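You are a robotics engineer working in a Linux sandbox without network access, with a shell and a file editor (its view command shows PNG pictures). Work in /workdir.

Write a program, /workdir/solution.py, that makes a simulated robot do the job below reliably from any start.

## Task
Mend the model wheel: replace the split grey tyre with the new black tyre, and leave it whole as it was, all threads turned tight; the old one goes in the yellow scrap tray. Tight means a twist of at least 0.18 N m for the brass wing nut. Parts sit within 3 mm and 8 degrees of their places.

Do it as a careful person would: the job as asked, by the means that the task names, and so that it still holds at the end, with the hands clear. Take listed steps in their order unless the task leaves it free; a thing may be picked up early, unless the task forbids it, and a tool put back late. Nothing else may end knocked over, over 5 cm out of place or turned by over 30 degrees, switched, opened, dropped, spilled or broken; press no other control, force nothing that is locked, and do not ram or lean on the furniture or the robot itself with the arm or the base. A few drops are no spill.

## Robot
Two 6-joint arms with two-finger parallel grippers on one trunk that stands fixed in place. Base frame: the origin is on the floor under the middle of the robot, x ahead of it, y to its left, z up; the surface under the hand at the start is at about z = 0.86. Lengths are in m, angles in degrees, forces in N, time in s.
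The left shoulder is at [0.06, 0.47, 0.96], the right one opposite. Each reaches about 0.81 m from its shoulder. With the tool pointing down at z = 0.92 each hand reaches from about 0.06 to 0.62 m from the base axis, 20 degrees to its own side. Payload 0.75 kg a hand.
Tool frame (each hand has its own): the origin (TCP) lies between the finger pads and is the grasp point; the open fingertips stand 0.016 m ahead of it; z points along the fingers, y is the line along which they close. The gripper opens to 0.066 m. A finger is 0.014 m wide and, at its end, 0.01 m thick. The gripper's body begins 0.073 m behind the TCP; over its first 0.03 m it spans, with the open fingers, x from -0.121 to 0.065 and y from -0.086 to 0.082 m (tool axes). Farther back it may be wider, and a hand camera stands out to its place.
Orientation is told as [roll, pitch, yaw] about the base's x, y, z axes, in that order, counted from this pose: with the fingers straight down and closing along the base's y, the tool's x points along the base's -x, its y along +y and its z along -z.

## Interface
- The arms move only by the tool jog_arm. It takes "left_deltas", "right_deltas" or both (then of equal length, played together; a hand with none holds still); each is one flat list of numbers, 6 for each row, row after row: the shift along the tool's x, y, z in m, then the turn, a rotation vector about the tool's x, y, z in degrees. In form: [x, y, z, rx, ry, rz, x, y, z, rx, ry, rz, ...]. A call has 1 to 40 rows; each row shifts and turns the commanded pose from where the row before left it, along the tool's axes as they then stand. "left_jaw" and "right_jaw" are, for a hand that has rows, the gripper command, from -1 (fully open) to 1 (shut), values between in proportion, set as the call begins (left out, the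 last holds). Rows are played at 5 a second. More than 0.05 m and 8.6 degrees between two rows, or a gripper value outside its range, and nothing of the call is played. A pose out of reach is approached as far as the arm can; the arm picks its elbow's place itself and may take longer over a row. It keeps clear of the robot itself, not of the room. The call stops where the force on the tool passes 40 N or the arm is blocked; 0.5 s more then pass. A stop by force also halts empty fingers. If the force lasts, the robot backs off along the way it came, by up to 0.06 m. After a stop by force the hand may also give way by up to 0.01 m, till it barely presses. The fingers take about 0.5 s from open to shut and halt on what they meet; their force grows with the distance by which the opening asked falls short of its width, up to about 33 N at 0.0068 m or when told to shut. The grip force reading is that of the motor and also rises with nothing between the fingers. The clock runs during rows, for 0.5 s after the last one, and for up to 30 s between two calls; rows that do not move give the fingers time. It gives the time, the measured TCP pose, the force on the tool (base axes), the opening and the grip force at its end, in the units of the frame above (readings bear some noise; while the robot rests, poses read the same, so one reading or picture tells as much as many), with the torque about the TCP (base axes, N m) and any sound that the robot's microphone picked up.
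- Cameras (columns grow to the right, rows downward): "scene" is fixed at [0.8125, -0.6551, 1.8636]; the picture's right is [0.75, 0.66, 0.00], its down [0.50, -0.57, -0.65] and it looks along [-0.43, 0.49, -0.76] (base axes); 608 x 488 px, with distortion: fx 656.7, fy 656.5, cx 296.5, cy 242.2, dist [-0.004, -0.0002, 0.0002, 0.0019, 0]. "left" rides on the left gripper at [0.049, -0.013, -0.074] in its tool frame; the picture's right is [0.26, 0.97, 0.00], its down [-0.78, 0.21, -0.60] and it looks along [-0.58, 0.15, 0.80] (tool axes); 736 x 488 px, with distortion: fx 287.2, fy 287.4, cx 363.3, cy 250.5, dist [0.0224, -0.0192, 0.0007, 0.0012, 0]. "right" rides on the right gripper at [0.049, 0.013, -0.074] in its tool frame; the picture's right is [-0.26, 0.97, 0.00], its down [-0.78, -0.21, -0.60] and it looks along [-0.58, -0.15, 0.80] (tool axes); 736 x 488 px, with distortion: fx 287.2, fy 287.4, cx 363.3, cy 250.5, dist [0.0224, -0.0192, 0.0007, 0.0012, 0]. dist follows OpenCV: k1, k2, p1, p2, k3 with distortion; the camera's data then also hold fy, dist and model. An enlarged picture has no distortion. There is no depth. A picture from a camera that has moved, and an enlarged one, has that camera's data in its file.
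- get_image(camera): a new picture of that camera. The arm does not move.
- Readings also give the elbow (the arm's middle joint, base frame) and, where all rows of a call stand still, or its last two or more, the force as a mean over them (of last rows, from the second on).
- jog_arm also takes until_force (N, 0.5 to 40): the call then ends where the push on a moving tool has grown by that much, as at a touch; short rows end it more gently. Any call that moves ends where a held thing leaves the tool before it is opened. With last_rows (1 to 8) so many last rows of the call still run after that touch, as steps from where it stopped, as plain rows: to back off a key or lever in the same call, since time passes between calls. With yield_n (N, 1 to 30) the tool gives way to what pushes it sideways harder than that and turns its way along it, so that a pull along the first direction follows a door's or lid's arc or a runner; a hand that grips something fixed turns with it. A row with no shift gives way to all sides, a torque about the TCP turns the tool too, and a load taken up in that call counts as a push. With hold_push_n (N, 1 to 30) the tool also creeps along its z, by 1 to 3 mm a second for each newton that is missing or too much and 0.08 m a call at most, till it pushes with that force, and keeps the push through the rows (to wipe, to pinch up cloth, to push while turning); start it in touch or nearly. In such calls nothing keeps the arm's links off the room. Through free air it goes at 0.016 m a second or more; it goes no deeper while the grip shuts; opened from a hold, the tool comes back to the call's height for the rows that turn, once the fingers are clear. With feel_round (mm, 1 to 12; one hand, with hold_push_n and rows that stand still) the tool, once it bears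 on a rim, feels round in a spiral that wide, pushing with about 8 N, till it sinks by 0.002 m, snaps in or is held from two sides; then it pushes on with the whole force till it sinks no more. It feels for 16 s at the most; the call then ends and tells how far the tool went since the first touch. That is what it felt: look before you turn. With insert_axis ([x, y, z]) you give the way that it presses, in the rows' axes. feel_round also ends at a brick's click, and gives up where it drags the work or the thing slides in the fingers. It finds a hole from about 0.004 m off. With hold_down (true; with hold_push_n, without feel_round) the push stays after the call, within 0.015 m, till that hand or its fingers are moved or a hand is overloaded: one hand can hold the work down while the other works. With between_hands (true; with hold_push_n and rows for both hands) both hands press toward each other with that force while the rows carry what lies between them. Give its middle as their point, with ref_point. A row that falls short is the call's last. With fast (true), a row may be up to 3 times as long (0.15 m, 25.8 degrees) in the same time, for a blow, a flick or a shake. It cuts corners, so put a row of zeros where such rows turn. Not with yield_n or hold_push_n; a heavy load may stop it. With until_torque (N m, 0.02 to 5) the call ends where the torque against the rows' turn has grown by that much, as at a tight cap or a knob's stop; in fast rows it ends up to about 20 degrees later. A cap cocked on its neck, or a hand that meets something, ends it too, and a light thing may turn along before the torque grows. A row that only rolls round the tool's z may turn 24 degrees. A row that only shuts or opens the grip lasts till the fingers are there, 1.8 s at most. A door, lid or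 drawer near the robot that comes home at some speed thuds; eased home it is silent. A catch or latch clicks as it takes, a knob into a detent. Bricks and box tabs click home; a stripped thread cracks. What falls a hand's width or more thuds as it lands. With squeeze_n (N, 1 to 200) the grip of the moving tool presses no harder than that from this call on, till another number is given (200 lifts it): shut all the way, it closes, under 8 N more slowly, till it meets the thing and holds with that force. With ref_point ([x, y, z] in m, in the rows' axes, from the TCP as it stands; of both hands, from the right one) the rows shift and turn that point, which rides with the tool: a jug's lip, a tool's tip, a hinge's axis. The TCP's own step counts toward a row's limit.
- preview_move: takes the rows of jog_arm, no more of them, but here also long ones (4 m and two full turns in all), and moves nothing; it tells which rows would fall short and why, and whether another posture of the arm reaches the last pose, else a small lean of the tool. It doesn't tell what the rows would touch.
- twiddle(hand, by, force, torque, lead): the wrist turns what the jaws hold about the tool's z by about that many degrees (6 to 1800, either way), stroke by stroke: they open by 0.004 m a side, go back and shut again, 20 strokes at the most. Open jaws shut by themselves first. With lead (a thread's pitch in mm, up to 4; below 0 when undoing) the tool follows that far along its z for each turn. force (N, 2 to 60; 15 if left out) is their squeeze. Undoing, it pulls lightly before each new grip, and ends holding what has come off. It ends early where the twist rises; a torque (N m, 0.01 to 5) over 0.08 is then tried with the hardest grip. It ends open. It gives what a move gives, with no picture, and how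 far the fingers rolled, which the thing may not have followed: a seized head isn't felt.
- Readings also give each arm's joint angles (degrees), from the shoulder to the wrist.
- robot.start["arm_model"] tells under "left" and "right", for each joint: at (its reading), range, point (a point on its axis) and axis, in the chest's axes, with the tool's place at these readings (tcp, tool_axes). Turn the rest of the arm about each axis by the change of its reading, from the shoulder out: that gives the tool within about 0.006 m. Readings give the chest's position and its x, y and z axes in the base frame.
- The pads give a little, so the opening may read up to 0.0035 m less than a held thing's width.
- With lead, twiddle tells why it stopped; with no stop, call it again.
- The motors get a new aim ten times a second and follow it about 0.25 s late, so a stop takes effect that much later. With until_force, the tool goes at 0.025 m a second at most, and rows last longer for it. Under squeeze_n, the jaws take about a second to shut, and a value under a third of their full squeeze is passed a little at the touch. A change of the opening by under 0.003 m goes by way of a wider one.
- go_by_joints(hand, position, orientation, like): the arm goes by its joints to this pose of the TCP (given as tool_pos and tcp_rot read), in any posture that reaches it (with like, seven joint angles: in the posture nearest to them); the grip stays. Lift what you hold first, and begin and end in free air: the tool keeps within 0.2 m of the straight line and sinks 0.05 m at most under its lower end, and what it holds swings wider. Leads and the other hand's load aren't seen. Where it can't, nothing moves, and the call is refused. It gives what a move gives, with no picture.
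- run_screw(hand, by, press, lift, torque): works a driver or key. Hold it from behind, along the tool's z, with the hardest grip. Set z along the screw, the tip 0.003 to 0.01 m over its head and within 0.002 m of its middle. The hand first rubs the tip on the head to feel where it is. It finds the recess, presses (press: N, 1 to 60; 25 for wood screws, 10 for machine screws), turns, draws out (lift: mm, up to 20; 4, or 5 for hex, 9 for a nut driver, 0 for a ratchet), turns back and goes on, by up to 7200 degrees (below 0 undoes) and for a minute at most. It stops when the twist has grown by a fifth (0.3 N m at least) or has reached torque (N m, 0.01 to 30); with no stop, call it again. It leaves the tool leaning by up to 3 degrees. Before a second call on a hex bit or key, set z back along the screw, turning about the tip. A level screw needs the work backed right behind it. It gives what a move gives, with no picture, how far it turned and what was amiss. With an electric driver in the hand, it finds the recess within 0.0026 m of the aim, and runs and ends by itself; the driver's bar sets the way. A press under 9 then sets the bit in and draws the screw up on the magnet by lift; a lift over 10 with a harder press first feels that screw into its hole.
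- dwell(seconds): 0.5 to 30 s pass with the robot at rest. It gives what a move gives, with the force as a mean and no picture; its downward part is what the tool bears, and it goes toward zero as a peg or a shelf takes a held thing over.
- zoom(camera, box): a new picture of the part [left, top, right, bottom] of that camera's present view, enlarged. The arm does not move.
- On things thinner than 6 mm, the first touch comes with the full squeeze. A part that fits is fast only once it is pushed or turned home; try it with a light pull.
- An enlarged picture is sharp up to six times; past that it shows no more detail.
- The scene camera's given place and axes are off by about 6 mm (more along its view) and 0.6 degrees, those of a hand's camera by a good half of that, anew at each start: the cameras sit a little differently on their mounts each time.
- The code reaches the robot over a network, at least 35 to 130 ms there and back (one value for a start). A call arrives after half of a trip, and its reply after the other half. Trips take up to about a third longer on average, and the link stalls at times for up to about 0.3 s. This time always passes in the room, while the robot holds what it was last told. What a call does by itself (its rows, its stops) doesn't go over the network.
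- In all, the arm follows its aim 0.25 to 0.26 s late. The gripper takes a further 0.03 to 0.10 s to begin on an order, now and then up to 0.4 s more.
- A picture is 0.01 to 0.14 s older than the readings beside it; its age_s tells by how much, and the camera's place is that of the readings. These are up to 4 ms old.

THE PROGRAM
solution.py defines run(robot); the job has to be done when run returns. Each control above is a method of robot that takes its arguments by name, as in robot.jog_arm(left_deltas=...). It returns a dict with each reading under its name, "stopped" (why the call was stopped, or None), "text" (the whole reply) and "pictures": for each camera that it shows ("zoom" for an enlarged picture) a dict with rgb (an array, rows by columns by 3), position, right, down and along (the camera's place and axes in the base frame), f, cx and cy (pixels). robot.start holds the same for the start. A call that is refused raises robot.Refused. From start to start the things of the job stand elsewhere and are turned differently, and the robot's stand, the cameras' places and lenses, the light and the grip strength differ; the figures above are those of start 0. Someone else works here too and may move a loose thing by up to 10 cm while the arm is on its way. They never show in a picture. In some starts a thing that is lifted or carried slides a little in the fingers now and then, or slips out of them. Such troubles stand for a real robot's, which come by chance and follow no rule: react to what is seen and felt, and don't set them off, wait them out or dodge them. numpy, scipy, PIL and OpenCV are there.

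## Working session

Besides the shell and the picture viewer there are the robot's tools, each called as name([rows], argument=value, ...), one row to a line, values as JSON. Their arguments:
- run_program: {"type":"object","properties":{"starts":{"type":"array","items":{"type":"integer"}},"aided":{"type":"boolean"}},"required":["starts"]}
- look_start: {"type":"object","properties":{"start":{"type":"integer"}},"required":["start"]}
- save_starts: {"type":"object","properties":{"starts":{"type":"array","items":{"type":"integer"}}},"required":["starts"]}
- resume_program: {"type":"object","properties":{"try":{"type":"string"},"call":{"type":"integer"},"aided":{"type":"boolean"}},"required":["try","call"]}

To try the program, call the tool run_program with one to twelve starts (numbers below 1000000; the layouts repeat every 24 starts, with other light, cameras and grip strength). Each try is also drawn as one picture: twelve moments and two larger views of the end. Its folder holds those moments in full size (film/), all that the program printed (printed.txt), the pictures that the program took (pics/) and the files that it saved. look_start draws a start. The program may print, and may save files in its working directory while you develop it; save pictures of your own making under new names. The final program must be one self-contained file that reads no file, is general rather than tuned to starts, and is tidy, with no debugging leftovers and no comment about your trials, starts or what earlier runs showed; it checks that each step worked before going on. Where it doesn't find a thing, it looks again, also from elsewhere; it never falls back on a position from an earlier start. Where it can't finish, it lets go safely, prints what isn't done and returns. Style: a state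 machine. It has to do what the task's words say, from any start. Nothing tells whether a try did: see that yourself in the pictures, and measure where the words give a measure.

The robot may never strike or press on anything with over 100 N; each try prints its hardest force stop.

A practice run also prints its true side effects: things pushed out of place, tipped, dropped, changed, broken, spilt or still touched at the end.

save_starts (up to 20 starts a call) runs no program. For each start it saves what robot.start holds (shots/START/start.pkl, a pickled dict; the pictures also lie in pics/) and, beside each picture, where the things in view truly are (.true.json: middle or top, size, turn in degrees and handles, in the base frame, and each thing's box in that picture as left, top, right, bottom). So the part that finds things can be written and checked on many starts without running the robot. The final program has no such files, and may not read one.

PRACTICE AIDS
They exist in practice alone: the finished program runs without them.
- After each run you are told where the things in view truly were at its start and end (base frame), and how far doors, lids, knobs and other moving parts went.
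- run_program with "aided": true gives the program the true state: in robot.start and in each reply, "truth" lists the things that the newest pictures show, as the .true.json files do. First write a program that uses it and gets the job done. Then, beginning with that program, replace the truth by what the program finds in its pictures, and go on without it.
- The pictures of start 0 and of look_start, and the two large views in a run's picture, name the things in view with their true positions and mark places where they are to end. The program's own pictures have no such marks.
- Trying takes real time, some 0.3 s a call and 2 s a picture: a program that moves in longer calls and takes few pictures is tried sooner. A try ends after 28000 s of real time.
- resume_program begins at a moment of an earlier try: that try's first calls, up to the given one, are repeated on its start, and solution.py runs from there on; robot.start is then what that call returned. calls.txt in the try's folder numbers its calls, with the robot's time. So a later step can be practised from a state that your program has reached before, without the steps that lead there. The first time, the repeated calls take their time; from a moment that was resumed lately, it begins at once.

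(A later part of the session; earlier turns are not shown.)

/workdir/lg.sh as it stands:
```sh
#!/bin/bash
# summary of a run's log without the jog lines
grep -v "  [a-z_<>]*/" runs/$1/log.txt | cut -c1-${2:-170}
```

run_program(starts=[0,1,4,7,12,18], aided=true)

```text
start 0: the program ran to its end; ended at 583 s after 414 calls; force stops 0; side effects: none; picture: runs/032_start0/film.png
truly, at the start (base frame, m): new black tyre middle [0.509, -0.176, 0.872], turned 136.0 degrees; red bead ring middle [0.4, -0.17, 0.922], turned -90.0 degrees; brass wing nut middle [0.4, -0.17, 0.935], turned -90.0 degrees; split grey tyre middle [0.4, -0.17, 0.906], turned -90.0 degrees; yellow scrap tray top [0.395, 0.01, 0.864], turned -81.0 degrees; yellow scrap tray middle [0.395, 0.01, 0.872], turned -81.0 degrees; failed grey print with shifted layers middle [0.556, -0.269, 0.867], turned 164.0 degrees; right catch of the spare battery middle [0.597, -0.15, 0.919], slid to -0.0 (shut 0.0, open 0.003); battery charger plug middle [0.65, 0.048, 0.96], turned 0.0 degrees; spare drill battery middle [0.63, -0.15, 0.918], turned 0.0 degrees; battery charger middle [0.63, -0.17, 0.884], turned 0.0 degrees; battery charger cord middle [0.625, -0.01, 0.874]; left catch of the spare battery middle [0.664, -0.15, 0.919], slid to -0.0 (shut 0.0, open 0.003); wooden backing block middle [0.65, -0.39, 0.879], turned 94.0 degrees
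truly, at the end (base frame, m): new black tyre middle [0.509, -0.176, 0.872], turned 136.0 degrees; red bead ring middle [0.4, -0.17, 0.922], turned -56.0 degrees; brass wing nut middle [0.342, -0.18, 0.869], turned -66.0 degrees; split grey tyre middle [0.4, -0.17, 0.906], turned -57.0 degrees; yellow scrap tray top [0.395, 0.01, 0.864], turned -81.0 degrees; silver wheel rim middle [0.4, -0.17, 0.911], turned -57.0 degrees; yellow scrap tray middle [0.395, 0.01, 0.872], turned -81.0 degrees; failed grey print with shifted layers middle [0.556, -0.269, 0.867], turned 164.0 degrees; right catch of the spare battery middle [0.597, -0.15, 0.919], slid to -0.0 (shut 0.0, open 0.003); spare drill battery middle [0.63, -0.15, 0.918], turned 0.0 degrees; battery charger middle [0.63, -0.17, 0.884], turned 0.0 degrees; left catch of the spare battery middle [0.664, -0.15, 0.919], slid to -0.0 (shut 0.0, open 0.003); battery charger cord middle [0.625, -0.01, 0.874]; battery charger plug middle [0.65, 0.048, 0.96], turned 0.0 degrees; wooden backing block middle [0.65, -0.39, 0.879], turned 94.0 degrees; failed green print with shifted layers middle [0.765, -0.108, 0.864], turned 90.0 degrees
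truly, parts that move: right catch of the spare battery slides from 0 (shut) to 3 (open) mm: -0 at the start, -0 to -0 on the way, -0 at the end; left catch of the spare battery slides from 0 (shut) to 3 (open) mm: -0 at the start, -0 to -0 on the way, -0 at the end
  in hand after 29 calls, tilt 1
wing nut call 217 lies (array([-58., -10., 869.]), 180)
  mishap: row 1 steps farther than a row can; nothing moved
  mishap: row 1 steps farther than a row can; nothing moved
  mishap: row 1 steps farther than a row can; nothing moved
  mishap: row 1 steps farther than a row can; nothing moved
  mishap: row 1 steps farther than a row can; nothing moved
FAILED gave up

start 1: the program ran to its end; ended at 1211 s after 646 calls; force stops 0; side effects: none; picture: runs/032_start1/film.png
truly, at the start (base frame, m): new black tyre middle [0.342, -0.13, 0.872], turned -162.0 degrees; red bead ring middle [0.4, -0.07, 0.922], turned -90.0 degrees; brass wing nut middle [0.4, -0.07, 0.935], turned -90.0 degrees; split grey tyre middle [0.4, -0.07, 0.906], turned -90.0 degrees; yellow scrap tray top [0.419, 0.062, 0.864], turned -99.0 degrees; yellow scrap tray middle [0.419, 0.062, 0.872], turned -99.0 degrees; failed grey print with shifted layers middle [0.556, -0.169, 0.867], turned 164.0 degrees; right catch of the spare battery middle [0.596, -0.05, 0.919], slid to -0.0 (shut 0.0, open 0.003); battery charger plug middle [0.65, 0.148, 0.96], turned 0.0 degrees; spare drill battery middle [0.63, -0.05, 0.918], turned 0.0 degrees; battery charger cord middle [0.625, 0.09, 0.874]; battery charger middle [0.63, -0.07, 0.884], turned 0.0 degrees; wooden backing block middle [0.65, -0.29, 0.879], turned 94.0 degrees
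truly, at the end (base frame, m): new black tyre middle [0.342, -0.13, 0.872], turned -162.0 degrees; red bead ring middle [0.4, -0.07, 0.922], turned -55.0 degrees; brass wing nut middle [0.355, -0.094, 0.871], turned -46.0 degrees; split grey tyre middle [0.4, -0.07, 0.906], turned -55.0 degrees; yellow scrap tray top [0.419, 0.062, 0.864], turned -99.0 degrees; yellow scrap tray middle [0.419, 0.062, 0.872], turned -99.0 degrees; silver wheel rim middle [0.4, -0.07, 0.911], turned -57.0 degrees; right catch of the spare battery middle [0.596, -0.05, 0.919], slid to -0.0 (shut 0.0, open 0.003); spare drill battery middle [0.63, -0.05, 0.918], turned 0.0 degrees; battery charger cord middle [0.625, 0.09, 0.874]; battery charger middle [0.63, -0.07, 0.884], turned 0.0 degrees; failed grey print with shifted layers middle [0.556, -0.169, 0.867], turned 164.0 degrees; battery charger plug middle [0.65, 0.148, 0.96], turned 0.0 degrees; failed green print with shifted layers middle [0.765, -0.008, 0.864], turned 90.0 degrees; failed purple print with shifted layers middle [0.776, 0.038, 0.866], turned 127.0 degrees; wooden backing block middle [0.65, -0.29, 0.879], turned 94.0 degrees
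truly, parts that move: right catch of the spare battery slides from 0 (shut) to 3 (open) mm: -0 at the start, -0 to -0 on the way, -0 at the end
  in hand after 32 calls, tilt 1
wing nut call 242 lies (array([109., -43., 868.]), 0)
  in hand after 47 calls, tilt 1
wing nut call 296 lies (array([-45., -24., 871.]), 53)
  mishap: the wing nut is not as it should be
  mishap: no hand can get at the wing nut
  mishap: the wing nut is not as it should be
  mishap: the wing nut is not as it should be
  mishap: the wing nut is not as it should be
FAILED gave up

start 4: the program ran to its end; ended at 1165 s after 632 calls; force stops 0; side effects: none; picture: runs/032_start4/film.png
truly, at the start (base frame, m): new black tyre middle [0.332, -0.074, 0.872], turned 77.0 degrees; red bead ring middle [0.4, -0.07, 0.922], turned -90.0 degrees; brass wing nut middle [0.4, -0.07, 0.935], turned -90.0 degrees; split grey tyre middle [0.4, -0.07, 0.906], turned -90.0 degrees; yellow scrap tray top [0.403, 0.079, 0.864], turned -65.0 degrees; yellow scrap tray middle [0.403, 0.079, 0.872], turned -65.0 degrees; failed grey print with shifted layers middle [0.556, -0.169, 0.867], turned 164.0 degrees; right catch of the spare battery middle [0.596, -0.05, 0.919], slid to -0.0 (shut 0.0, open 0.003); battery charger plug middle [0.65, 0.148, 0.96], turned 0.0 degrees; battery charger cord middle [0.625, 0.09, 0.874]; spare drill battery middle [0.63, -0.05, 0.918], turned 0.0 degrees; battery charger middle [0.63, -0.07, 0.884], turned 0.0 degrees
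truly, at the end (base frame, m): new black tyre middle [0.332, -0.074, 0.872], turned 77.0 degrees; red bead ring middle [0.4, -0.07, 0.922], turned -55.0 degrees; brass wing nut middle [0.508, -0.11, 0.869], turned -27.0 degrees; split grey tyre middle [0.4, -0.07, 0.906], turned -55.0 degrees; yellow scrap tray top [0.403, 0.079, 0.864], turned -65.0 degrees; yellow scrap tray middle [0.403, 0.079, 0.872], turned -65.0 degrees; silver wheel rim middle [0.4, -0.07, 0.911], turned -57.0 degrees; spare drill battery middle [0.63, -0.05, 0.918], turned 0.0 degrees; battery charger cord middle [0.625, 0.09, 0.874]; failed grey print with shifted layers middle [0.556, -0.169, 0.867], turned 164.0 degrees; battery charger middle [0.63, -0.07, 0.884], turned 0.0 degrees; battery charger plug middle [0.65, 0.148, 0.96], turned 0.0 degrees; white USB test lamp middle [0.597, -0.519, 0.864], turned 105.0 degrees; failed green print with shifted layers middle [0.765, -0.008, 0.864], turned 90.0 degrees; failed purple print with shifted layers middle [0.776, 0.038, 0.866], turned 127.0 degrees; wooden backing block middle [0.65, -0.29, 0.879], turned 94.0 degrees
truly, parts that move: right catch of the spare battery slides from 0 (shut) to 3 (open) mm: -0 at the start, -0 to -0 on the way, -0 at the end
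  in hand after 29 calls, tilt 1
wing nut call 256 lies (array([108., -40., 869.]), 180)
  mishap: the wing nut is not as it should be
  mishap: the wing nut is not to be found
  mishap: the wing nut is not as it should be
  mishap: the wing nut is not as it should be
  mishap: the wing nut is not as it should be
FAILED gave up

start 7: the program ran to its end; ended at 1402 s after 914 calls; force stops 0; side effects: none; picture: runs/032_start7/film.png
truly, at the start (base frame, m): new black tyre middle [0.346, 0.041, 0.872], turned -160.0 degrees; red bead ring middle [0.45, 0.08, 0.922], turned -90.0 degrees; brass wing nut middle [0.45, 0.08, 0.935], turned -90.0 degrees; split grey tyre middle [0.45, 0.08, 0.906], turned -90.0 degrees; yellow scrap tray top [0.428, 0.236, 0.864], turned -115.0 degrees; yellow scrap tray middle [0.428, 0.236, 0.872], turned -115.0 degrees; battery charger plug middle [0.7, 0.298, 0.96], turned 0.0 degrees; right catch of the spare battery middle [0.646, 0.1, 0.919], slid to -0.0 (shut 0.0, open 0.003); failed grey print with shifted layers middle [0.606, -0.019, 0.867], turned 164.0 degrees; battery charger cord middle [0.675, 0.24, 0.874]; spare drill battery middle [0.68, 0.1, 0.918], turned 0.0 degrees
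truly, at the end (base frame, m): new black tyre middle [0.346, 0.042, 0.872], turned -160.0 degrees; red bead ring middle [0.45, 0.08, 0.922], turned -164.0 degrees; brass wing nut middle [0.371, 0.14, 0.867], turned 86.0 degrees; split grey tyre middle [0.45, 0.08, 0.906], turned -56.0 degrees; yellow scrap tray top [0.428, 0.236, 0.864], turned -115.0 degrees; yellow scrap tray middle [0.428, 0.236, 0.872], turned -115.0 degrees; silver wheel rim middle [0.45, 0.08, 0.911], turned -56.0 degrees; white USB test lamp middle [0.647, -0.369, 0.864], turned 105.0 degrees; battery charger plug middle [0.7, 0.298, 0.96], turned 0.0 degrees
truly, parts that move: right catch of the spare battery slides from 0 (shut) to 3 (open) mm: -0 at the start, -0 to -0 on the way, -0 at the end
  in hand after 31 calls, tilt 1
wing nut call 280 lies (array([-62., -81., 867.]), 90)
  mishap: the wing nut is not well in the hand
  in hand after 199 calls, tilt 0
wing nut call 486 lies (array([-62., -59., 867.]), 90)
  mishap: row 1 steps farther than a row can; nothing moved
  mishap: no hand can get at the wing nut
  mishap: no hand can get at the wing nut
  mishap: no hand can get at the wing nut
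  mishap: the wing nut is not to be found
FAILED gave up

start 12: the program ran to its end; ended at 1131 s after 787 calls; force stops 0; side effects: none; picture: runs/032_start12/film.png
truly, at the start (base frame, m): new black tyre middle [0.449, 0.06, 0.872], turned 147.0 degrees; red bead ring middle [0.45, 0.13, 0.922], turned -90.0 degrees; brass wing nut middle [0.45, 0.13, 0.935], turned -90.0 degrees; split grey tyre middle [0.45, 0.13, 0.906], turned -90.0 degrees; yellow scrap tray top [0.467, 0.291, 0.864], turned -116.0 degrees; yellow scrap tray middle [0.467, 0.291, 0.872], turned -116.0 degrees; battery charger plug middle [0.7, 0.348, 0.96], turned 0.0 degrees; battery charger cord middle [0.675, 0.29, 0.874]; spare drill battery middle [0.68, 0.15, 0.918], turned 0.0 degrees; left catch of the spare battery middle [0.714, 0.15, 0.919], slid to -0.0 (shut 0.0, open 0.003); battery charger middle [0.68, 0.13, 0.884], turned 0.0 degrees
truly, at the end (base frame, m): new black tyre middle [0.449, 0.06, 0.872], turned 147.0 degrees; red bead ring middle [0.451, 0.13, 0.922], turned -56.0 degrees; brass wing nut middle [0.346, 0.219, 0.868], turned -32.0 degrees; split grey tyre middle [0.45, 0.13, 0.906], turned -55.0 degrees; yellow scrap tray top [0.467, 0.291, 0.864], turned -116.0 degrees; yellow scrap tray middle [0.467, 0.291, 0.872], turned -116.0 degrees; battery charger plug middle [0.7, 0.348, 0.96], turned 0.0 degrees; white USB test lamp middle [0.647, -0.319, 0.864], turned 105.0 degrees
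truly, parts that move: left catch of the spare battery slides from 0 (shut) to 3 (open) mm: -0 at the start, -0 to -0 on the way, -0 at the end; right catch of the spare battery slides from 0 (shut) to 3 (open) mm: -0 at the start, -0 to -0 on the way, -0 at the end
  in hand after 31 calls, tilt 1
wing nut call 216 lies (array([-59., 105., 868.]), 0)
  in hand after 99 calls, tilt 1
wing nut call 322 lies (array([-28.,  48., 866.]), 128)
  mishap: the wing nut is not well in the hand
  in hand after 257 calls, tilt 2
wing nut call 586 lies (array([-104.,   89.,  868.]), 0)
  mishap: no hand can get at the wing nut
  mishap: no hand can get at the wing nut
  mishap: no hand can get at the wing nut
  mishap: no hand can get at the wing nut
  mishap: no hand can get at the wing nut
FAILED gave up

start 18: the program ran to its end; ended at 1406 s after 848 calls; force stops 0; side effects: none; picture: runs/032_start18/film.png
truly, at the start (base frame, m): new black tyre middle [0.427, 0.035, 0.872], turned 33.0 degrees; red bead ring middle [0.4, 0.13, 0.922], turned -90.0 degrees; brass wing nut middle [0.4, 0.13, 0.935], turned -90.0 degrees; split grey tyre middle [0.4, 0.13, 0.906], turned -90.0 degrees; yellow scrap tray top [0.379, 0.256, 0.864], turned -88.0 degrees; yellow scrap tray middle [0.379, 0.256, 0.872], turned -88.0 degrees; right catch of the spare battery middle [0.596, 0.15, 0.919], slid to -0.0 (shut 0.0, open 0.003); failed grey print with shifted layers middle [0.556, 0.031, 0.867], turned 164.0 degrees; battery charger plug middle [0.65, 0.348, 0.96], turned 0.0 degrees; spare drill battery middle [0.63, 0.15, 0.918], turned 0.0 degrees; battery charger cord middle [0.625, 0.29, 0.874]; battery charger middle [0.63, 0.13, 0.884],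 turned 0.0 degrees; wooden backing block middle [0.65, -0.09, 0.879], turned 94.0 degrees
truly, at the end (base frame, m): new black tyre middle [0.427, 0.034, 0.872], turned 33.0 degrees; red bead ring middle [0.4, 0.13, 0.922], turned -55.0 degrees; brass wing nut middle [0.431, 0.228, 0.871], turned -64.0 degrees; split grey tyre middle [0.4, 0.13, 0.906], turned -55.0 degrees; yellow scrap tray top [0.468, 0.264, 0.864], turned -64.0 degrees; yellow scrap tray middle [0.468, 0.264, 0.872], turned -64.0 degrees; silver wheel rim middle [0.4, 0.13, 0.911], turned -56.0 degrees; right catch of the spare battery middle [0.596, 0.15, 0.919], slid to -0.0 (shut 0.0, open 0.003); battery charger cord middle [0.625, 0.29, 0.874]; spare drill battery middle [0.63, 0.15, 0.918], turned 0.0 degrees; battery charger middle [0.63, 0.13, 0.884], turned 0.0 degrees; battery charger plug middle [0.65, 0.348, 0.96], turned 0.0 degrees; failed grey print with shifted layers middle [0.556, 0.031, 0.867], turned 164.0 degrees; failed green print with shifted layers middle [0.765, 0.192, 0.864], turned 90.0 degrees; failed purple print with shifted layers middle [0.776, 0.238, 0.866], turned 127.0 degrees; white USB test lamp middle [0.597, -0.319, 0.864], turned 105.0 degrees
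truly, parts that move: right catch of the spare battery slides from 0 (shut) to 3 (open) mm: -0 at the start, -0 to -0 on the way, -0 at the end
  in hand after 33 calls, tilt 2
wing nut call 242 lies (array([-22., -94., 867.]), 90)
  mishap: the wing nut is not seen in the hand
  in hand after 199 calls, tilt 1
wing nut call 448 lies (array([-65., 108., 871.]), 90)
  mishap: the wing nut is not as it should be
  mishap: the wing nut is not as it should be
  mishap: no hand can get at the wing nut
  mishap: no hand can get at the wing nut
  mishap: the wing nut is not as it should be
FAILED gave up
```

```bash
cd /workdir && for s in 0 7; do echo "=== $s"; ./lg.sh 032_start$s 175 | awk '/FORCED DROP/{f=1} f' | grep -v "locate.*m=0\.[012]" | head -44; done
```

```text
=== 0
#213 FORCED DROP wing nut [-29.7 -18.1 980. ]
#217 == fetch call 217 t=275 real=323
#235 SEE36 locate brass wing nut [-55.5 -13.4 858.3] tilt 176.7 yaw 115 m=0.61 | true [-58.  -10.  860.6] tilt 180 yaw -66.0
#238 grasp wing nut right  roll -19.6 lean [-42.5  15.3] cost 180.8
#243 SEE37 spot brass wing nut [-55.1 -10.3 857.9] tilt 178.3 yaw 111 m=0.64 | true [-58.  -10.  860.6] tilt 180 yaw -66.0
#243 grasp wing nut right  roll -23.8 lean [-41.2  18.5] cost 180.9
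#250 MISHAP row 1 steps farther than a row can; nothing moved
#271 SEE43 locate brass wing nut [-55.5 -13.4 858.2] tilt 176.6 yaw -65 m=0.60 | true [-58.  -10.  860.6] tilt 180 yaw -66.0
#274 grasp wing nut right  roll -19.6 lean [-42.5  15.3] cost 180.8
#279 SEE44 spot brass wing nut [-55.2 -10.  858.2] tilt 178.3 yaw -69 m=0.65 | true [-58.  -10.  860.6] tilt 180 yaw -66.0
#279 grasp wing nut right  roll -23.9 lean [-41.2  18.6] cost 180.8
#294 MISHAP row 1 steps farther than a row can; nothing moved
#315 SEE50 locate brass wing nut [-55.5 -13.4 858.3] tilt 176.7 yaw 115 m=0.61 | true [-58.  -10.  860.6] tilt 180 yaw -66.0
#318 grasp wing nut right  roll -19.6 lean [-42.5  15.3] cost 180.7
#323 SEE51 spot brass wing nut [-55.2 -10.4 858.3] tilt 178.2 yaw 111 m=0.65 | true [-58.  -10.  860.6] tilt 180 yaw -66.0
#323 grasp wing nut right  roll -24.0 lean [-41.1  18.6] cost 180.8
#335 MISHAP row 1 steps farther than a row can; nothing moved
#356 SEE57 locate brass wing nut [-55.5 -13.4 858.3] tilt 176.7 yaw 115 m=0.61 | true [-58.  -10.  860.6] tilt 180 yaw -66.0
#359 grasp wing nut right  roll -19.6 lean [-42.5  15.3] cost 180.7
#364 SEE58 spot brass wing nut [-55.1 -10.1 858.1] tilt 178.2 yaw 110 m=0.65 | true [-58.  -10.  860.6] tilt 180 yaw -66.0
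#364 grasp wing nut right  roll -24.2 lean [-41.   18.8] cost 181.1
#374 MISHAP row 1 steps farther than a row can; nothing moved
#396 SEE64 locate brass wing nut [-55.5 -13.4 858.3] tilt 176.7 yaw 115 m=0.61 | true [-58.  -10.  860.6] tilt 180 yaw -66.0
#399 grasp wing nut right  roll -19.6 lean [-42.5  15.3] cost 180.8
#404 SEE65 spot brass wing nut [-55.5 -10.5 858.2] tilt 178.2 yaw 111 m=0.65 | true [-58.  -10.  860.6] tilt 180 yaw -66.0
#404 grasp wing nut right  roll -23.6 lean [-41.2  18.4] cost 180.4
#409 MISHAP row 1 steps farther than a row can; nothing moved
#409 Traceback (most recent call last):
  File "solution.py", line 1520, in run
    juggle(job.nut, 6, NUTS, True)
    ~~~~~~^^^^^^^^^^^^^^^^^^^^^^^^
  File "solution.py", line 1513, in juggle
    arm = attempt(lambda: job.fetch(part, [job.main], skew))
  File "solution.py", line 1495, in attempt
    raise Failed('gave up')
<run_path>.Failed: gave up

=== 7
#276 FORCED DROP wing nut [-55. -53. 980.]
#280 == fetch call 280 t=319 real=375
#292 SEE37 locate brass wing nut [-62.1 -83.8 851.6] tilt 90.8 yaw -12 m=0.57 | true [-62.  -81.  858.6] tilt 90 yaw 168.0
#295 grasp wing nut right  roll 21.9 lean [-41.6 -17.4] cost 134.8
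#303 SEE38 calibrate black tyre [-104.3  -42.1  867.1] tilt 1.9 yaw 1 m=0.61 | true [-104.   -39.   860.1] tilt 0 yaw -160.0
#307 SEE39 calibrate black tyre [-101.3  -35.1  861.7] tilt 1.1 yaw 1 m=0.65 | true [-104.   -39.   860.1] tilt 0 yaw -160.0
#311 SEE40 calibrate black tyre [-102.8  -38.   860.8] tilt 1.0 yaw 1 m=0.56 | true [-104.   -39.   860.1] tilt 0 yaw -160.0
#315 SEE41 calibrate black tyre [-104.   -38.   860.7] tilt 1.2 yaw 1 m=0.57 | true [-104.   -39.   860.1] tilt 0 yaw -160.0
#315 cal [-0.1 -0.  -0.6  1.   2.  -4.6] [ 5.4  4.9 -2.3 -2.   0.1  6.5] [-0.335 -0.155 -0.315] 0.5824
#315 SEE42 set_true black tyre [-103.9  -37.8  861.2] tilt 0.9 yaw 1 m=0.57 | true [-104.   -39.   860.1] tilt 0 yaw -160.0
#315 SEE43 set_true black tyre [-103.9  -37.8  861.2] tilt 0.9 yaw 1 m=0.63 | true [-104.   -39.   860.1] tilt 0 yaw -160.0
#315 SEE44 set_true black tyre [-103.9  -37.8  861.2] tilt 0.9 yaw 1 m=0.54 | true [-104.   -39.   860.1] tilt 0 yaw -160.0
#315 SEE45 set_true black tyre [-103.9  -37.8  861.2] tilt 0.9 yaw 1 m=0.59 | true [-104.   -39.   860.1] tilt 0 yaw -160.0
#322 SEE46 spot brass wing nut [-56.6 -76.8 859.6] tilt 91.0 yaw -10 m=0.61 | true [-62.  -81.  858.6] tilt 90 yaw 168.0
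#322 grasp wing nut right  roll 23.9 lean [-41.  -18.9] cost 93.0
#347 MISHAP the wing nut is not well in the hand
#361 SEE48 locate brass wing nut [-55.7 -54.7 858. ] tilt 2.2 yaw 79 m=0.66 | true [-56.  -54.  859.6] tilt 0 yaw -101.0
#364 grasp wing nut left loose roll 52.9 lean [-2.4 -3.2] cost 38.4
#369 SEE49 spot brass wing nut [-55.6 -53.9 858.5] tilt 2.1 yaw 78 m=0.73 | true [-56.  -54.  859.6] tilt 0 yaw -101.0
#369 grasp wing nut left loose roll 52.8 lean [-2.4 -3.2] cost 38.0
#416 spot [-0.082  0.062  0.05 ] 0.05 0.1191
#431 let go wing nut tilt 0.6243
#451 SEE55 locate brass wing nut [-86.7  63.7 856.2] tilt 2.5 yaw 46 m=0.63 | true [-84.   63.  859.6] tilt 0 yaw -133.0
#454 grasp wing nut left  roll -87.5 lean [ 0.2 -4. ] cost 10.7
#459 SEE56 spot brass wing nut [-82.9  63.  858.7] tilt 1.8 yaw 47 m=0.65 | true [-84.   63.  859.6] tilt 0 yaw -133.0
#459 grasp wing nut left  roll -86.6 lean [-0. -0.] cost 7.6
#479 SEE57 in_hand brass wing nut [-84.5  64.6 882.7] tilt 1.8 yaw 47 m=0.78 | true [-86.   64.  883.6] tilt 0 yaw -133.0
#479 held wing nut [ 0.1 -0.1 17.6] [-1.7  0.9] 0.1331
#482 FORCED DROP wing nut [-55.  -27.5 980. ]
#486 == fetch call 486 t=579 real=714
#494 SEE59 locate brass wing nut [-62.5 -59.7 855.4] tilt 87.9 yaw -36 m=0.61 | true [-62.  -59.  858.6] tilt 90 yaw -38.0
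#497 grasp wing nut left loose roll 22.9 lean [7.3 3.2] cost 25.9
#502 SEE60 spot brass wing nut [-62.1 -58.2 855.8] tilt 94.0 yaw -38 m=0.48 | true [-62.  -59.  858.6] tilt 90 yaw -38.0
#502 grasp wing nut left loose roll 22.8 lean [7.3 3.2] cost 35.5
#546 spot [-0.082  0.064  0.05 ] 0.0492 0.1205
#560 let go wing nut tilt 0.9933
#580 SEE66 locate brass wing nut [-90.8  59.6 854.6] tilt 126.6 yaw -45 m=0.67 | true [-89.   59.  857.6] tilt 128 yaw -45.0
#583 grasp wing nut left  roll -88.4 lean [  1.9 -30.3] cost 130.2
#588 SEE67 spot brass wing nut [-86.8  59.1 857.7] tilt 126.0 yaw -45 m=0.67 | true [-89.   59.  857.6] tilt 128 yaw -45.0
#588 grasp wing nut left  roll -89.0 lean [  1.6 -30.3] cost 129.3
#616 SEE68 in_hand brass wing nut [-83.6  65.6 881. ] tilt 125.3 yaw -45 m=0.74 | true [-86.   65.  881.6] tilt 127 yaw -45.0
#616 held wing nut [ 8.6  0.2 14.6] [-57.2  -0.7] 90.7
#620 spot [-0.082  0.066  0.05 ] 0.0495 0.1219
#624 SEE69 in_hand brass wing nut [-80.2  63.7 912.1] tilt 32.1 yaw 72 m=0.76 | true [-84.   64.  911.6] tilt 34 yaw 73.0
```

```bash
cd /workdir && for s in 1 4 12 18; do echo "=== $s"; ./lg.sh 032_start$s 165 | awk '/FORCED DROP/{f=1} f' | grep -v "locate.*m=0\.[012]" | head -36; done
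```

```text
=== 1
#238 FORCED DROP wing nut [ 41.8 -22.2 980. ]
#242 == fetch call 242 t=307 real=351
#250 SEE33 locate brass wing nut [  5.9  73.8 874. ] tilt 59.8 yaw 168 m=0.33 | true [109.  -43.  859.6] tilt 0 yaw 160.0
#254 SEE35 locate brass wing nut [ 39.  181.8 865.1] tilt 91.4 yaw 68 m=0.30 | true [109.  -43.  859.6] tilt 0 yaw 160.0
#260 SEE37 locate brass wing nut [107.7 -42.7 855.1] tilt 2.6 yaw 161 m=0.66 | true [109.  -43.  859.6] tilt 0 yaw 160.0
#263 grasp wing nut right  roll -57.8 lean [-6.3 10.1] cost 22.8
#268 SEE38 spot brass wing nut [111.  -43.1 857.6] tilt 1.4 yaw 160 m=0.46 | true [109.  -43.  859.6] tilt 0 yaw 160.0
#268 grasp wing nut right  roll -58.2 lean [-0. -0.] cost 32.5
#271 SEE39 spot brass wing nut [110.5 -42.7 858.7] tilt 2.0 yaw 160 m=0.67 | true [109.  -43.  859.6] tilt 0 yaw 160.0
#271 grasp wing nut right  roll -58.7 lean [-0. -0.] cost 29.1
#289 SEE40 in_hand brass wing nut [109.2 -43.9 876.8] tilt 1.6 yaw 160 m=0.67 | true [108.  -43.  877.6] tilt 1 yaw 160.0
#289 held wing nut [ 0.8 -0.5 17.9] [-1.5  0.2] -0.2737
#292 FORCED DROP wing nut [-19.3 -25.6 980. ]
#296 == fetch call 296 t=388 real=469
#306 SEE43 locate brass wing nut [  6.3  73.9 874.7] tilt 60.0 yaw 168 m=0.35 | true [-45.  -24.  862.6] tilt 53 yaw -46.0
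#310 SEE45 locate brass wing nut [ 39.7 182.7 864.3] tilt 90.9 yaw 68 m=0.31 | true [-45.  -24.  862.6] tilt 53 yaw -46.0
#316 SEE48 locate brass wing nut [ 47.9  75.3 858.4] tilt 91.7 yaw 175 m=0.33 | true [-45.  -24.  862.6] tilt 53 yaw -46.0
#329 SEE53 locate brass wing nut [  4.1 196.5 858.4] tilt 106.3 yaw 92 m=0.31 | true [-45.  -24.  862.6] tilt 53 yaw -46.0
#338 SEE57 locate brass wing nut [ 51.6  75.  865.1] tilt 92.0 yaw 175 m=0.32 | true [-45.  -24.  862.6] tilt 53 yaw -46.0
#347 SEE60 locate brass wing nut [-45.8 -26.4 854.6] tilt 88.1 yaw -61 m=0.34 | true [-45.  -24.  862.6] tilt 53 yaw -46.0
#349 SEE61 locate brass wing nut [ 70.1  85.4 856.3] tilt 121.5 yaw -88 m=0.38 | true [-45.  -24.  862.6] tilt 53 yaw -46.0
#352 grasp wing nut right loose roll 25.9 lean [-14.3  -6.8] cost 50.5
#357 SEE62 spot brass wing nut [ 69.6 104.6 858.4] tilt 119.9 yaw -71 m=0.08 | true [-45.  -24.  862.6] tilt 53 yaw -46.0
#357 MISHAP the wing nut is not as it should be
#381 SEE70 locate brass wing nut [ 51.4  75.  864.5] tilt 91.7 yaw 175 m=0.33 | true [-45.  -24.  862.6] tilt 53 yaw -46.0
#390 SEE73 locate brass wing nut [-46.6 109.  859.3] tilt 124.5 yaw 81 m=0.34 | true [-45.  -24.  862.6] tilt 53 yaw -46.0
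#403 SEE79 locate brass wing nut [ 47.9  75.3 858.7] tilt 91.8 yaw 174 m=0.31 | true [-45.  -24.  862.6] tilt 53 yaw -46.0
#412 SEE82 locate brass wing nut [-46.1 -26.8 853.9] tilt 87.9 yaw -61 m=0.34 | true [-45.  -24.  862.6] tilt 53 yaw -46.0
#414 SEE83 locate brass wing nut [ 67.4  85.8 862.3] tilt 122.8 yaw -85 m=0.37 | true [-45.  -24.  862.6] tilt 53 yaw -46.0
#425 SEE88 locate brass wing nut [ 48.1  75.3 859. ] tilt 91.7 yaw 174 m=0.31 | true [-45.  -24.  862.6] tilt 53 yaw -46.0
#429 MISHAP no hand can get at the wing nut
#441 SEE92 locate brass wing nut [  6.   73.2 875.4] tilt 60.0 yaw 168 m=0.35 | true [-45.  -24.  862.6] tilt 53 yaw -46.0
#445 SEE94 locate brass wing nut [ 43.3 191.7 864.8] tilt 91.4 yaw 69 m=0.35 | true [-45.  -24.  862.6] tilt 53 yaw -46.0
#451 SEE97 locate brass wing nut [ 48.2  75.3 859.3] tilt 91.7 yaw 174 m=0.32 | true [-45.  -24.  862.6] tilt 53 yaw -46.0
#460 SEE100 locate brass wing nut [-47.  109.5 858.6] tilt 124.1 yaw 82 m=0.30 | true [-45.  -24.  862.6] tilt 53 yaw -46.0
#466 SEE103 locate brass wing nut [ 63.   83.6 865.9] tilt 87.7 yaw -98 m=0.31 | true [-45.  -24.  862.6] tilt 53 yaw -46.0
=== 4
#251 FORCED DROP wing nut [ 58.6 -13.9 980. ]
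#256 == fetch call 256 t=314 real=372
#307 SEE56 locate brass wing nut [-14.8  86.8 865.1] tilt 89.4 yaw -162 m=0.36 | true [108.  -40.  860.6] tilt 180 yaw -27.0
#309 SEE57 locate brass wing nut [-14.5  87.  864.3] tilt 90.4 yaw -161 m=0.34 | true [108.  -40.  860.6] tilt 180 yaw -27.0
#322 grasp wing nut right  roll 52.1 lean [-2.5 -3.1] cost 138.5
#327 SEE63 spot brass wing nut [-22.5  90.6 863.9] tilt 85.9 yaw 167 m=0.21 | true [108.  -40.  860.6] tilt 180 yaw -27.0
#327 MISHAP the wing nut is not as it should be
#392 MISHAP the wing nut is not to be found
#445 SEE108 locate brass wing nut [-13.8  87.3 864.3] tilt 89.2 yaw -161 m=0.31 | true [108.  -40.  860.6] tilt 180 yaw -27.0
#458 grasp wing nut right  roll 52.8 lean [-2.5 -3.1] cost 139.5
#463 SEE114 spot brass wing nut [-22.4  91.2 862.1] tilt 86.1 yaw 169 m=0.20 | true [108.  -40.  860.6] tilt 180 yaw -27.0
#463 MISHAP the wing nut is not as it should be
#518 SEE134 locate brass wing nut [-14.7  87.  864.5] tilt 89.4 yaw -160 m=0.36 | true [108.  -40.  860.6] tilt 180 yaw -27.0
#533 grasp wing nut right  roll 53.5 lean [-2.4 -3.2] cost 139.2
#538 SEE141 spot brass wing nut [-22.6  91.5 861.2] tilt 87.0 yaw 168 m=0.19 | true [108.  -40.  860.6] tilt 180 yaw -27.0
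#538 MISHAP the wing nut is not as it should be
#591 SEE160 locate brass wing nut [-14.6  86.3 858.2] tilt 90.5 yaw -163 m=0.34 | true [108.  -40.  860.6] tilt 180 yaw -27.0
#593 SEE161 locate brass wing nut [-15.4  85.  866.7] tilt 89.2 yaw -176 m=0.31 | true [108.  -40.  860.6] tilt 180 yaw -27.0
#606 grasp wing nut left  roll -18.0 lean [-15.   5.] cost 178.1
#613 SEE167 calibrate black tyre [-64.1  -8.2 854.9] tilt 3.7 yaw -1 m=0.50 | true [-68.   -4.  860.1] tilt 0 yaw 77.0
#617 SEE168 calibrate black tyre [-62.4  -8.1 855.8] tilt 0.9 yaw -1 m=0.55 | true [-68.   -4.  860.1] tilt 0 yaw 77.0
#621 SEE169 calibrate black tyre [-55.7  -5.4 854.3] tilt 1.3 yaw -1 m=0.54 | true [-68.   -4.  860.1] tilt 0 yaw 77.0
#625 SEE170 calibrate black tyre [-54.5  -5.9 854.2] tilt 2.6 yaw -1 m=0.63 | true [-68.   -4.  860.1] tilt 0 yaw 77.0
#625 cal [ 0.2  0.6  0.  -2.9 -2.8  0.2] [-5.4 10.8 -1.4 -3.5 -3.9 -3. ] [-0.052  0.042 -0.371] 0.5601
#625 SEE171 set_true black tyre [-55.   -6.4 854.5] tilt 3.3 yaw -1 m=0.53 | true [-68.   -4.  860.1] tilt 0 yaw 77.0
#625 SEE172 set_true black tyre [-55.   -6.4 854.5] tilt 3.3 yaw -1 m=0.58 | true [-68.   -4.  860.1] tilt 0 yaw 77.0
#625 SEE173 set_true black tyre [-55.   -6.4 854.5] tilt 3.3 yaw -1 m=0.51 | true [-68.   -4.  860.1] tilt 0 yaw 77.0
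#625 SEE174 set_true black tyre [-55.   -6.4 854.5] tilt 3.3 yaw -1 m=0.62 | true [-68.   -4.  860.1] tilt 0 yaw 77.0
#632 SEE175 spot brass wing nut [  0.2  86.3 859.3] tilt 89.3 yaw -174 m=0.16 | true [108.  -40.  860.6] tilt 180 yaw -27.0
#632 MISHAP the wing nut is not as it should be
#632 Traceback (most recent call last):
  File "solution.py", line 1520, in run
    juggle(job.nut, 6, NUTS, True)
    ~~~~~~^^^^^^^^^^^^^^^^^^^^^^^^
  File "solution.py", line 1513, in juggle
    arm = attempt(lambda: job.fetch(part, [job.main], skew))
=== 12
#212 FORCED DROP wing nut [  7.8  73.  980. ]
#216 == fetch call 216 t=275 real=331
#234 SEE37 locate brass wing nut [-64.1 108.2 859. ] tilt 2.9 yaw 6 m=0.61 | true [-59.  105.  859.6] tilt 0 yaw 7.0
#237 grasp wing nut left loose roll -84.9 lean [  1.1 -11.9] cost 7.8
#242 SEE38 spot brass wing nut [-58.3 103.2 857.5] tilt 1.4 yaw 7 m=0.61 | true [-59.  105.  859.6] tilt 0 yaw 7.0
#242 grasp wing nut left loose roll -84.8 lean [  1.1 -11.9] cost 7.8
#265 spot [-0.096 -0.054  0.05 ] 0.052 0.0804
#279 let go wing nut tilt 0.7241
#288 SEE40 locate brass wing nut [-96.9 -53.  856.8] tilt 2.5 yaw 72 m=0.65 | true [-97.  -52.  859.6] tilt 0 yaw 72.0
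#291 grasp wing nut left  roll -55.3 lean [-0. -0.] cost 25.3
#296 SEE41 spot brass wing nut [-96.2 -53.7 858.8] tilt 2.5 yaw 72 m=0.64 | true [-97.  -52.  859.6] tilt 0 yaw 72.0
#296 grasp wing nut left  roll -54.9 lean [-0. -0.] cost 25.3
#315 SEE42 in_hand brass wing nut [-96.2 -52.5 874.6] tilt 1.6 yaw 72 m=0.72 | true [-96.  -51.  875.6] tilt 1 yaw 72.0
#315 held wing nut [ 0.5  0.  18.4] [-2.1  0.5] -0.17
#318 FORCED DROP wing nut [-46.7  83.4 980. ]
#322 == fetch call 322 t=414 real=514
#330 SEE44 locate brass wing nut [-27.7  47.9 854. ] tilt 125.1 yaw 165 m=0.60 | true [-28.   48.  857.6] tilt 128 yaw 165.0
#333 grasp wing nut left loose roll -20.6 lean [-3.7  1.5] cost 31.8
#338 SEE45 spot brass wing nut [-26.7  46.2 856.6] tilt 123.8 yaw 165 m=0.47 | true [-28.   48.  857.6] tilt 128 yaw 165.0
#338 grasp wing nut left loose roll -20.5 lean [-14.7   5.8] cost 50.3
#341 SEE46 spot brass wing nut [-27.2  45.8 857.2] tilt 127.3 yaw 165 m=0.48 | true [-28.   48.  857.6] tilt 128 yaw 165.0
#341 grasp wing nut left loose roll -20.5 lean [-14.7   5.8] cost 47.8
#381 spot [-0.082 -0.066  0.05 ] 0.054 0.0631
#396 let go wing nut tilt 0.4715
#405 SEE48 locate brass wing nut [-79.9 -64.9 853.6] tilt 125.4 yaw 166 m=0.52 | true [-80.  -63.  857.6] tilt 128 yaw 167.0
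#408 grasp wing nut left  roll -51.3 lean [-7.3  9.4] cost 135.0
#413 SEE49 spot brass wing nut [-79.8 -65.5 855.6] tilt 125.7 yaw 167 m=0.52 | true [-80.  -63.  857.6] tilt 128 yaw 167.0
#413 grasp wing nut left  roll -50.1 lean [-7.5  9.3] cost 136.4
#456 SEE50 in_hand brass wing nut [-81.8 -60.5 886.4] tilt 138.9 yaw 159 m=0.29 | true [-83.  -62.  882.6] tilt 126 yaw 166.0
#456 held wing nut [-7.1  0.3  3.2] [46.2 -2. ] -84.1
#460 spot [-0.082 -0.066  0.05 ] 0.052 0.0631
#464 SEE51 in_hand brass wing nut [-79.8 -69.4 894.3] tilt 83.9 yaw 113 m=0.59 | true [-80.  -67.  895.6] tilt 78 yaw 112.0
#464 held wing nut [-11.3   0.1  10.1] [49.9 -0. ] -88.3
#477 let go wing nut tilt 83.3
#486 SEE53 locate brass wing nut [-81.4 -66.5 855.8] tilt 89.9 yaw 111 m=0.49 | true [-82.  -65.  858.6] tilt 90 yaw 111.0
#489 grasp wing nut left  roll 74.6 lean [ 5.8 18.7] cost 77.6
=== 18
#238 FORCED DROP wing nut [-11.  -59.9 980. ]
#242 == fetch call 242 t=301 real=352
#260 SEE38 locate brass wing nut [-24.9 -94.9 852.8] tilt 92.2 yaw 106 m=0.61 | true [-22.  -94.  858.6] tilt 90 yaw 103.0
#263 grasp wing nut left  roll 71.4 lean [1.4 3.8] cost 136.6
#268 SEE39 spot brass wing nut [-21.  -93.3 857.3] tilt 87.9 yaw 102 m=0.49 | true [-22.  -94.  858.6] tilt 90 yaw 103.0
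#268 grasp wing nut left  roll 67.5 lean [-3.2 -7.3] cost 149.6
#271 SEE40 spot brass wing nut [-20.1 -93.  856. ] tilt 88.2 yaw 102 m=0.61 | true [-22.  -94.  858.6] tilt 90 yaw 103.0
#271 grasp wing nut left  roll 67.0 lean [ -4.9 -10.9] cost 149.5
#319 SEE41 in_hand brass wing nut [-23.2 -88.4 885.1] tilt 87.3 yaw 107 m=0.72 | true [-25.  -89.  886.6] tilt 89 yaw 107.0
#319 held wing nut [13.6 -1.1  7.1] [-56.2   5.5] 83.7
#323 spot [-0.068 -0.08   0.05 ] 0.0579 0.0678
#327 SEE42 in_hand brass wing nut [-66.5 -81.6 907.5] tilt 43.3 yaw 35 m=0.74 | true [-72.  -79.  906.6] tilt 45 yaw 35.0
#327 held wing nut [13.5 -1.   7.1] [-56.1   5.3] 83.9
#340 let go wing nut tilt 47.3
#349 SEE44 locate brass wing nut [-69.7 -82.  853.7] tilt 90.0 yaw 37 m=0.57 | true [-68.  -80.  858.6] tilt 90 yaw 38.0
#352 grasp wing nut left  roll 5.3 lean [7.9 0.7] cost 83.9
#357 SEE45 spot brass wing nut [-66.5 -80.8 854.4] tilt 85.7 yaw 38 m=0.42 | true [-68.  -80.  858.6] tilt 90 yaw 38.0
#357 grasp wing nut left  roll 6.4 lean [7.9 0.9] cost 80.1
#376 SEE46 in_hand brass wing nut [-70.1 -76.7 882.2] tilt 90.8 yaw 38 m=0.50 | true [-71.  -77.  882.6] tilt 92 yaw 38.0
#376 held wing nut [13.1  0.2 12.8] [-56.7  -0.9] 93.8
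#380 spot [-0.068 -0.08   0.05 ] 0.0576 0.0678
#383 SEE47 in_hand brass wing nut [-35.8 -86.2 908.7] tilt 16.4 yaw 42 m=0.24 | true [-61.  -72.  908.6] tilt 23 yaw 34.0
#383 MISHAP the wing nut is not seen in the hand
#388 spot [-0.066 -0.082  0.05 ] 0.0524 0.0652
#403 let go wing nut tilt 23.5
#414 SEE49 locate brass wing nut [-73.9 -77.7 857. ] tilt 2.1 yaw 119 m=0.68 | true [-73.  -77.  859.6] tilt 0 yaw -60.0
#417 grasp wing nut left  roll -2.8 lean [-0. -0.] cost 2.2
#422 SEE50 spot brass wing nut [-71.6 -77.3 858.4] tilt 2.2 yaw 120 m=0.67 | true [-73.  -77.  859.6] tilt 0 yaw -60.0
#422 grasp wing nut left  roll -1.9248 lean [-0. -0.] cost 2.7
#441 SEE51 in_hand brass wing nut [-72.8 -74.7 883.2] tilt 2.8 yaw 120 m=0.77 | true [-74.  -74.  884.6] tilt 1 yaw -60.0
#441 held wing nut [ 0.9  0.  18.3] [-3.1  0.1] 0.3754
#444 FORCED DROP wing nut [-16.   92.5 980. ]
#448 == fetch call 448 t=537 real=675
#481 SEE64 locate brass wing nut [-64.  103.6 869.7] tilt 75.7 yaw -88 m=0.41 | true [-65.  108.  862.6] tilt 90 yaw -96.0
#484 grasp wing nut left loose roll -49.4 lean [-0. -0.] cost 47.1
#489 SEE65 spot brass wing nut [-66.2 109.7 868.3] tilt 79.4 yaw -99 m=0.35 | true [-65.  108.  862.6] tilt 90 yaw -96.0
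```

```bash
cd /workdir && grep -B12 "MISHAP row 1" runs/032_start0/log.txt | head -14 | cut -c1-190; grep -B6 "MISHAP row 1" runs/032_start7/log.txt | cut -c1-190;  ./lg.sh 032_start7 175 | awk '/SEE69/{f=1} f' | grep -v "locate.*m=0\.[012]" | head -20; ./lg.sh 032_start12 175 | awk '/#489 grasp/{f=1} f' | grep -v "locate.*m=0\.[012]" | head -24
```

```text
#240   go_over/travel/move r p=[-92.1 -35.6 993.8] lean=[-49.6  15.8] roll=-21 aim=[-2.6 -0.3 -2.7] gap=65.7 F=[ 0.9 -0.5  0.6] Tz=0.09  
#241   go_over/travel/move r p=[-95.8 -32.1 956.7] lean=[-48.9  16.6] roll=-21 aim=[-3.8 -0.1 -3.7] gap=65.7 F=[ 0.8 -0.7  2.5] Tz=0.04  
#242   spot/close_up/look r p=[-96.  -32.4 956.2] lean=[-48.9  16.6] roll=-21 aim=[-3.4 -0.  -3.2] gap=65.7 F=[ 0.4 -0.4  2.1] Tz=0.05  
#243 SEE37 spot brass wing nut [-55.1 -10.3 857.9] tilt 178.3 yaw 111 m=0.64 | true [-58.  -10.  860.6] tilt 180 yaw -66.0
#243 grasp wing nut right  roll -23.8 lean [-41.2  18.5] cost 180.9
#244   travel/rise/move r p=[-97.5 -37.1 979. ] lean=[-48.4  16.7] roll=-21 aim=[1.  2.2 6.1] gap=65.7 F=[ 0.4  1.1 -4.7] Tz=-0.08  
#245   travel/rise/move r p=[-97.9 -38.1 989.5] lean=[-48.3  16.7] roll=-21 aim=[1.7 2.5 5.3] gap=65.7 F=[ 0.9  0.3 -3.4] Tz=-0.09  
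#246   go_over/travel/move r p=[-63.4 -11.2 994.3] lean=[-47.8  18.5] roll=-24 aim=[0.7 0.9 0.8] gap=65.7 F=[-3.7 -0.3  0.7] Tz=-0.13  
#247   go_over/travel/move r p=[-60.9  -7.9 959.7] lean=[-47.7  18.4] roll=-24 aim=[-3.8 -1.4 -3.2] gap=65.7 F=[ 0.4 -0.1  1.8] Tz=0.07  
#248   fetch/take/open_to r p=[-60.3  -8.5 959.5] lean=[-47.7  18.5] roll=-24 aim=[-3.8 -0.6 -3. ] gap=51.7 F=[0.2 0.4 1.8] Tz=0.09  
#249   take/approach/move r p=[-62.2 -13.7 954.6] lean=[-47.6  18.4] roll=-24 aim=[-3.6 -0.1 -2.5] gap=51.7 F=[ 0.6 -0.6  1.8] Tz=0.08  
#250   take/creep/nudge r p=[-63.4 -14.2 947.6] lean=[-46.9  17.3] roll=-23 aim=[-2.5 -0.2  2. ] gap=51.7 F=[ 3.2  2.4 -1.3] Tz=-0.11  
#250 MISHAP row 1 steps farther than a row can; nothing moved
--
#625   put_down/approach/move l foot=[-87.3  69.  880.8] lean=[29.3 17.2] roll=30 aim=[ 1.  -0.3 -5.8] gap=32.5 F=[-3.9  0.7  0.7] Tz=0.06  
#626   put_down/creep/nudge l foot=[-88.1  67.9 871.4] lean=[30.9 19.2] roll=29 aim=[ 2.1 -0.4  1.5] gap=32.5 F=[-0.6  0.1 -1.6] Tz=0.01  
#627   put_down/creep/nudge l foot=[-88.1  67.6 865.8] lean=[32.3 21.1] roll=28 aim=[ 2.9 -1.7  4.9] gap=32.5 F=[ 1.2 -1.2 -3.3] Tz=0.1  
#628   put_down/creep/nudge l foot=[-89.1  65.8 865.3] lean=[32.8 22. ] roll=28 aim=[ 2.5 -1.3  3.2] gap=32.5 F=[ 0.3 -1.3 -3.8] Tz=0.07  
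#629   put_down/creep/nudge l foot=[-88.5  65.3 865.1] lean=[33.1 23.5] roll=28 aim=[ 2.  -2.3  1.1] gap=32.5 F=[-0.2 -1.1  0.4] Tz=0.11  
#630   put_down/creep/nudge l foot=[-87.6  65.  864.9] lean=[34.3 25.6] roll=27 aim=[ 1.5 -4.7 -0.1] gap=32.5 F=[-4.7 -0.1  2.5] Tz=0.27  
#630 MISHAP row 1 steps farther than a row can; nothing moved
#624 SEE69 in_hand brass wing nut [-80.2  63.7 912.1] tilt 32.1 yaw 72 m=0.76 | true [-84.   64.  911.6] tilt 34 yaw 73.0
#624 held wing nut [ 8.6  0.3 14.8] [-57.2  -0.8] 90.7
#630 MISHAP row 1 steps farther than a row can; nothing moved
#686 SEE89 locate brass wing nut [  5.   86.4 865.2] tilt 69.7 yaw -148 m=0.32 | true [-79.   60.  858.6] tilt 90 yaw 86.0
#700 SEE96 locate brass wing nut [ 32.8 188.5 859. ] tilt 90.7 yaw -25 m=0.31 | true [-79.   60.  858.6] tilt 90 yaw 86.0
#703 MISHAP no hand can get at the wing nut
#749 SEE114 locate brass wing nut [ 32.8 188.5 858.5] tilt 90.6 yaw -25 m=0.32 | true [-79.   60.  858.6] tilt 90 yaw 86.0
#757 SEE116 locate brass wing nut [  4.1  87.5 860.6] tilt 70.2 yaw -147 m=0.32 | true [-79.   60.  858.6] tilt 90 yaw 86.0
#771 SEE123 locate brass wing nut [ 32.6 188.6 858.5] tilt 90.7 yaw -25 m=0.33 | true [-79.   60.  858.6] tilt 90 yaw 86.0
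#774 MISHAP no hand can get at the wing nut
#798 SEE132 locate brass wing nut [ 32.9 188.5 858.8] tilt 90.7 yaw -25 m=0.32 | true [-79.   60.  858.6] tilt 90 yaw 86.0
#828 SEE143 locate brass wing nut [  8.8  93.2 858.6] tilt 63.6 yaw -122 m=0.30 | true [-79.   60.  858.6] tilt 90 yaw 86.0
#842 SEE150 locate brass wing nut [ 32.5 188.6 858.3] tilt 90.7 yaw -25 m=0.32 | true [-79.   60.  858.6] tilt 90 yaw 86.0
#845 MISHAP no hand can get at the wing nut
#899 SEE170 locate brass wing nut [  9.2  92.8 859.9] tilt 63.4 yaw -121 m=0.30 | true [-79.   60.  858.6] tilt 90 yaw 86.0
#913 MISHAP the wing nut is not to be found
#913 Traceback (most recent call last):
  File "solution.py", line 1520, in run
    juggle(job.nut, 6, NUTS, True)
    ~~~~~~^^^^^^^^^^^^^^^^^^^^^^^^
#489 grasp wing nut left  roll 74.6 lean [ 5.8 18.7] cost 77.6
#494 SEE54 spot brass wing nut [-81.6 -65.4 856.1] tilt 88.3 yaw 111 m=0.47 | true [-82.  -65.  858.6] tilt 90 yaw 111.0
#494 grasp wing nut left  roll 74.6 lean [ 5.8 18.7] cost 76.5
#536 MISHAP the wing nut is not well in the hand
#548 SEE56 locate brass wing nut [-100.2  -70.3  855.3] tilt 2.0 yaw 144 m=0.66 | true [-100.   -68.   859.6] tilt 0 yaw 144.0
#551 grasp wing nut left  roll 18.4 lean [-0. -0.] cost 19.0
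#556 SEE57 spot brass wing nut [-99.2 -69.6 858.7] tilt 1.8 yaw 144 m=0.65 | true [-100.   -68.   859.6] tilt 0 yaw 144.0
#556 grasp wing nut left  roll 18.7 lean [3.8 1.3] cost 17.5
#579 SEE58 in_hand brass wing nut [-101.1  -64.8  883.8] tilt 2.9 yaw 144 m=0.75 | true [-102.   -63.   884.6] tilt 2 yaw 144.0
#579 held wing nut [ 0.5  0.1 18. ] [1.4 0.3] -0.1272
#582 FORCED DROP wing nut [-11.3  31.4 980. ]
#586 == fetch call 586 t=704 real=897
#605 SEE65 locate brass wing nut [ 26.8  99.7 863.5] tilt 82.8 yaw 151 m=0.37 | true [-104.    89.   859.6] tilt 0 yaw -32.0
#619 SEE71 locate brass wing nut [ 83.4 195.6 858.9] tilt 81.6 yaw -113 m=0.34 | true [-104.    89.   859.6] tilt 0 yaw -32.0
#627 SEE74 locate brass wing nut [ 23.8 102.  857.9] tilt 82.5 yaw 151 m=0.33 | true [-104.    89.   859.6] tilt 0 yaw -32.0
#646 SEE82 locate brass wing nut [ 26.7  99.7 863.5] tilt 82.5 yaw 151 m=0.39 | true [-104.    89.   859.6] tilt 0 yaw -32.0
#649 MISHAP no hand can get at the wing nut
#670 SEE89 locate brass wing nut [ 23.9 101.8 858.1] tilt 83.2 yaw 152 m=0.36 | true [-104.    89.   859.6] tilt 0 yaw -32.0
#691 SEE97 locate brass wing nut [ 23.8 102.  857.8] tilt 82.6 yaw 151 m=0.39 | true [-104.    89.   859.6] tilt 0 yaw -32.0
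#694 MISHAP no hand can get at the wing nut
#710 SEE102 locate brass wing nut [ 51.8 105.9 863.6] tilt 111.3 yaw -116 m=0.35 | true [-104.    89.   859.6] tilt 0 yaw -32.0
#714 SEE103 locate brass wing nut [ 26.7  99.7 863.5] tilt 82.5 yaw 151 m=0.40 | true [-104.    89.   859.6] tilt 0 yaw -32.0
#717 MISHAP no hand can get at the wing nut
#738 SEE110 locate brass wing nut [ 26.7  99.7 863.5] tilt 82.6 yaw 151 m=0.38 | true [-104.    89.   859.6] tilt 0 yaw -32.0
```

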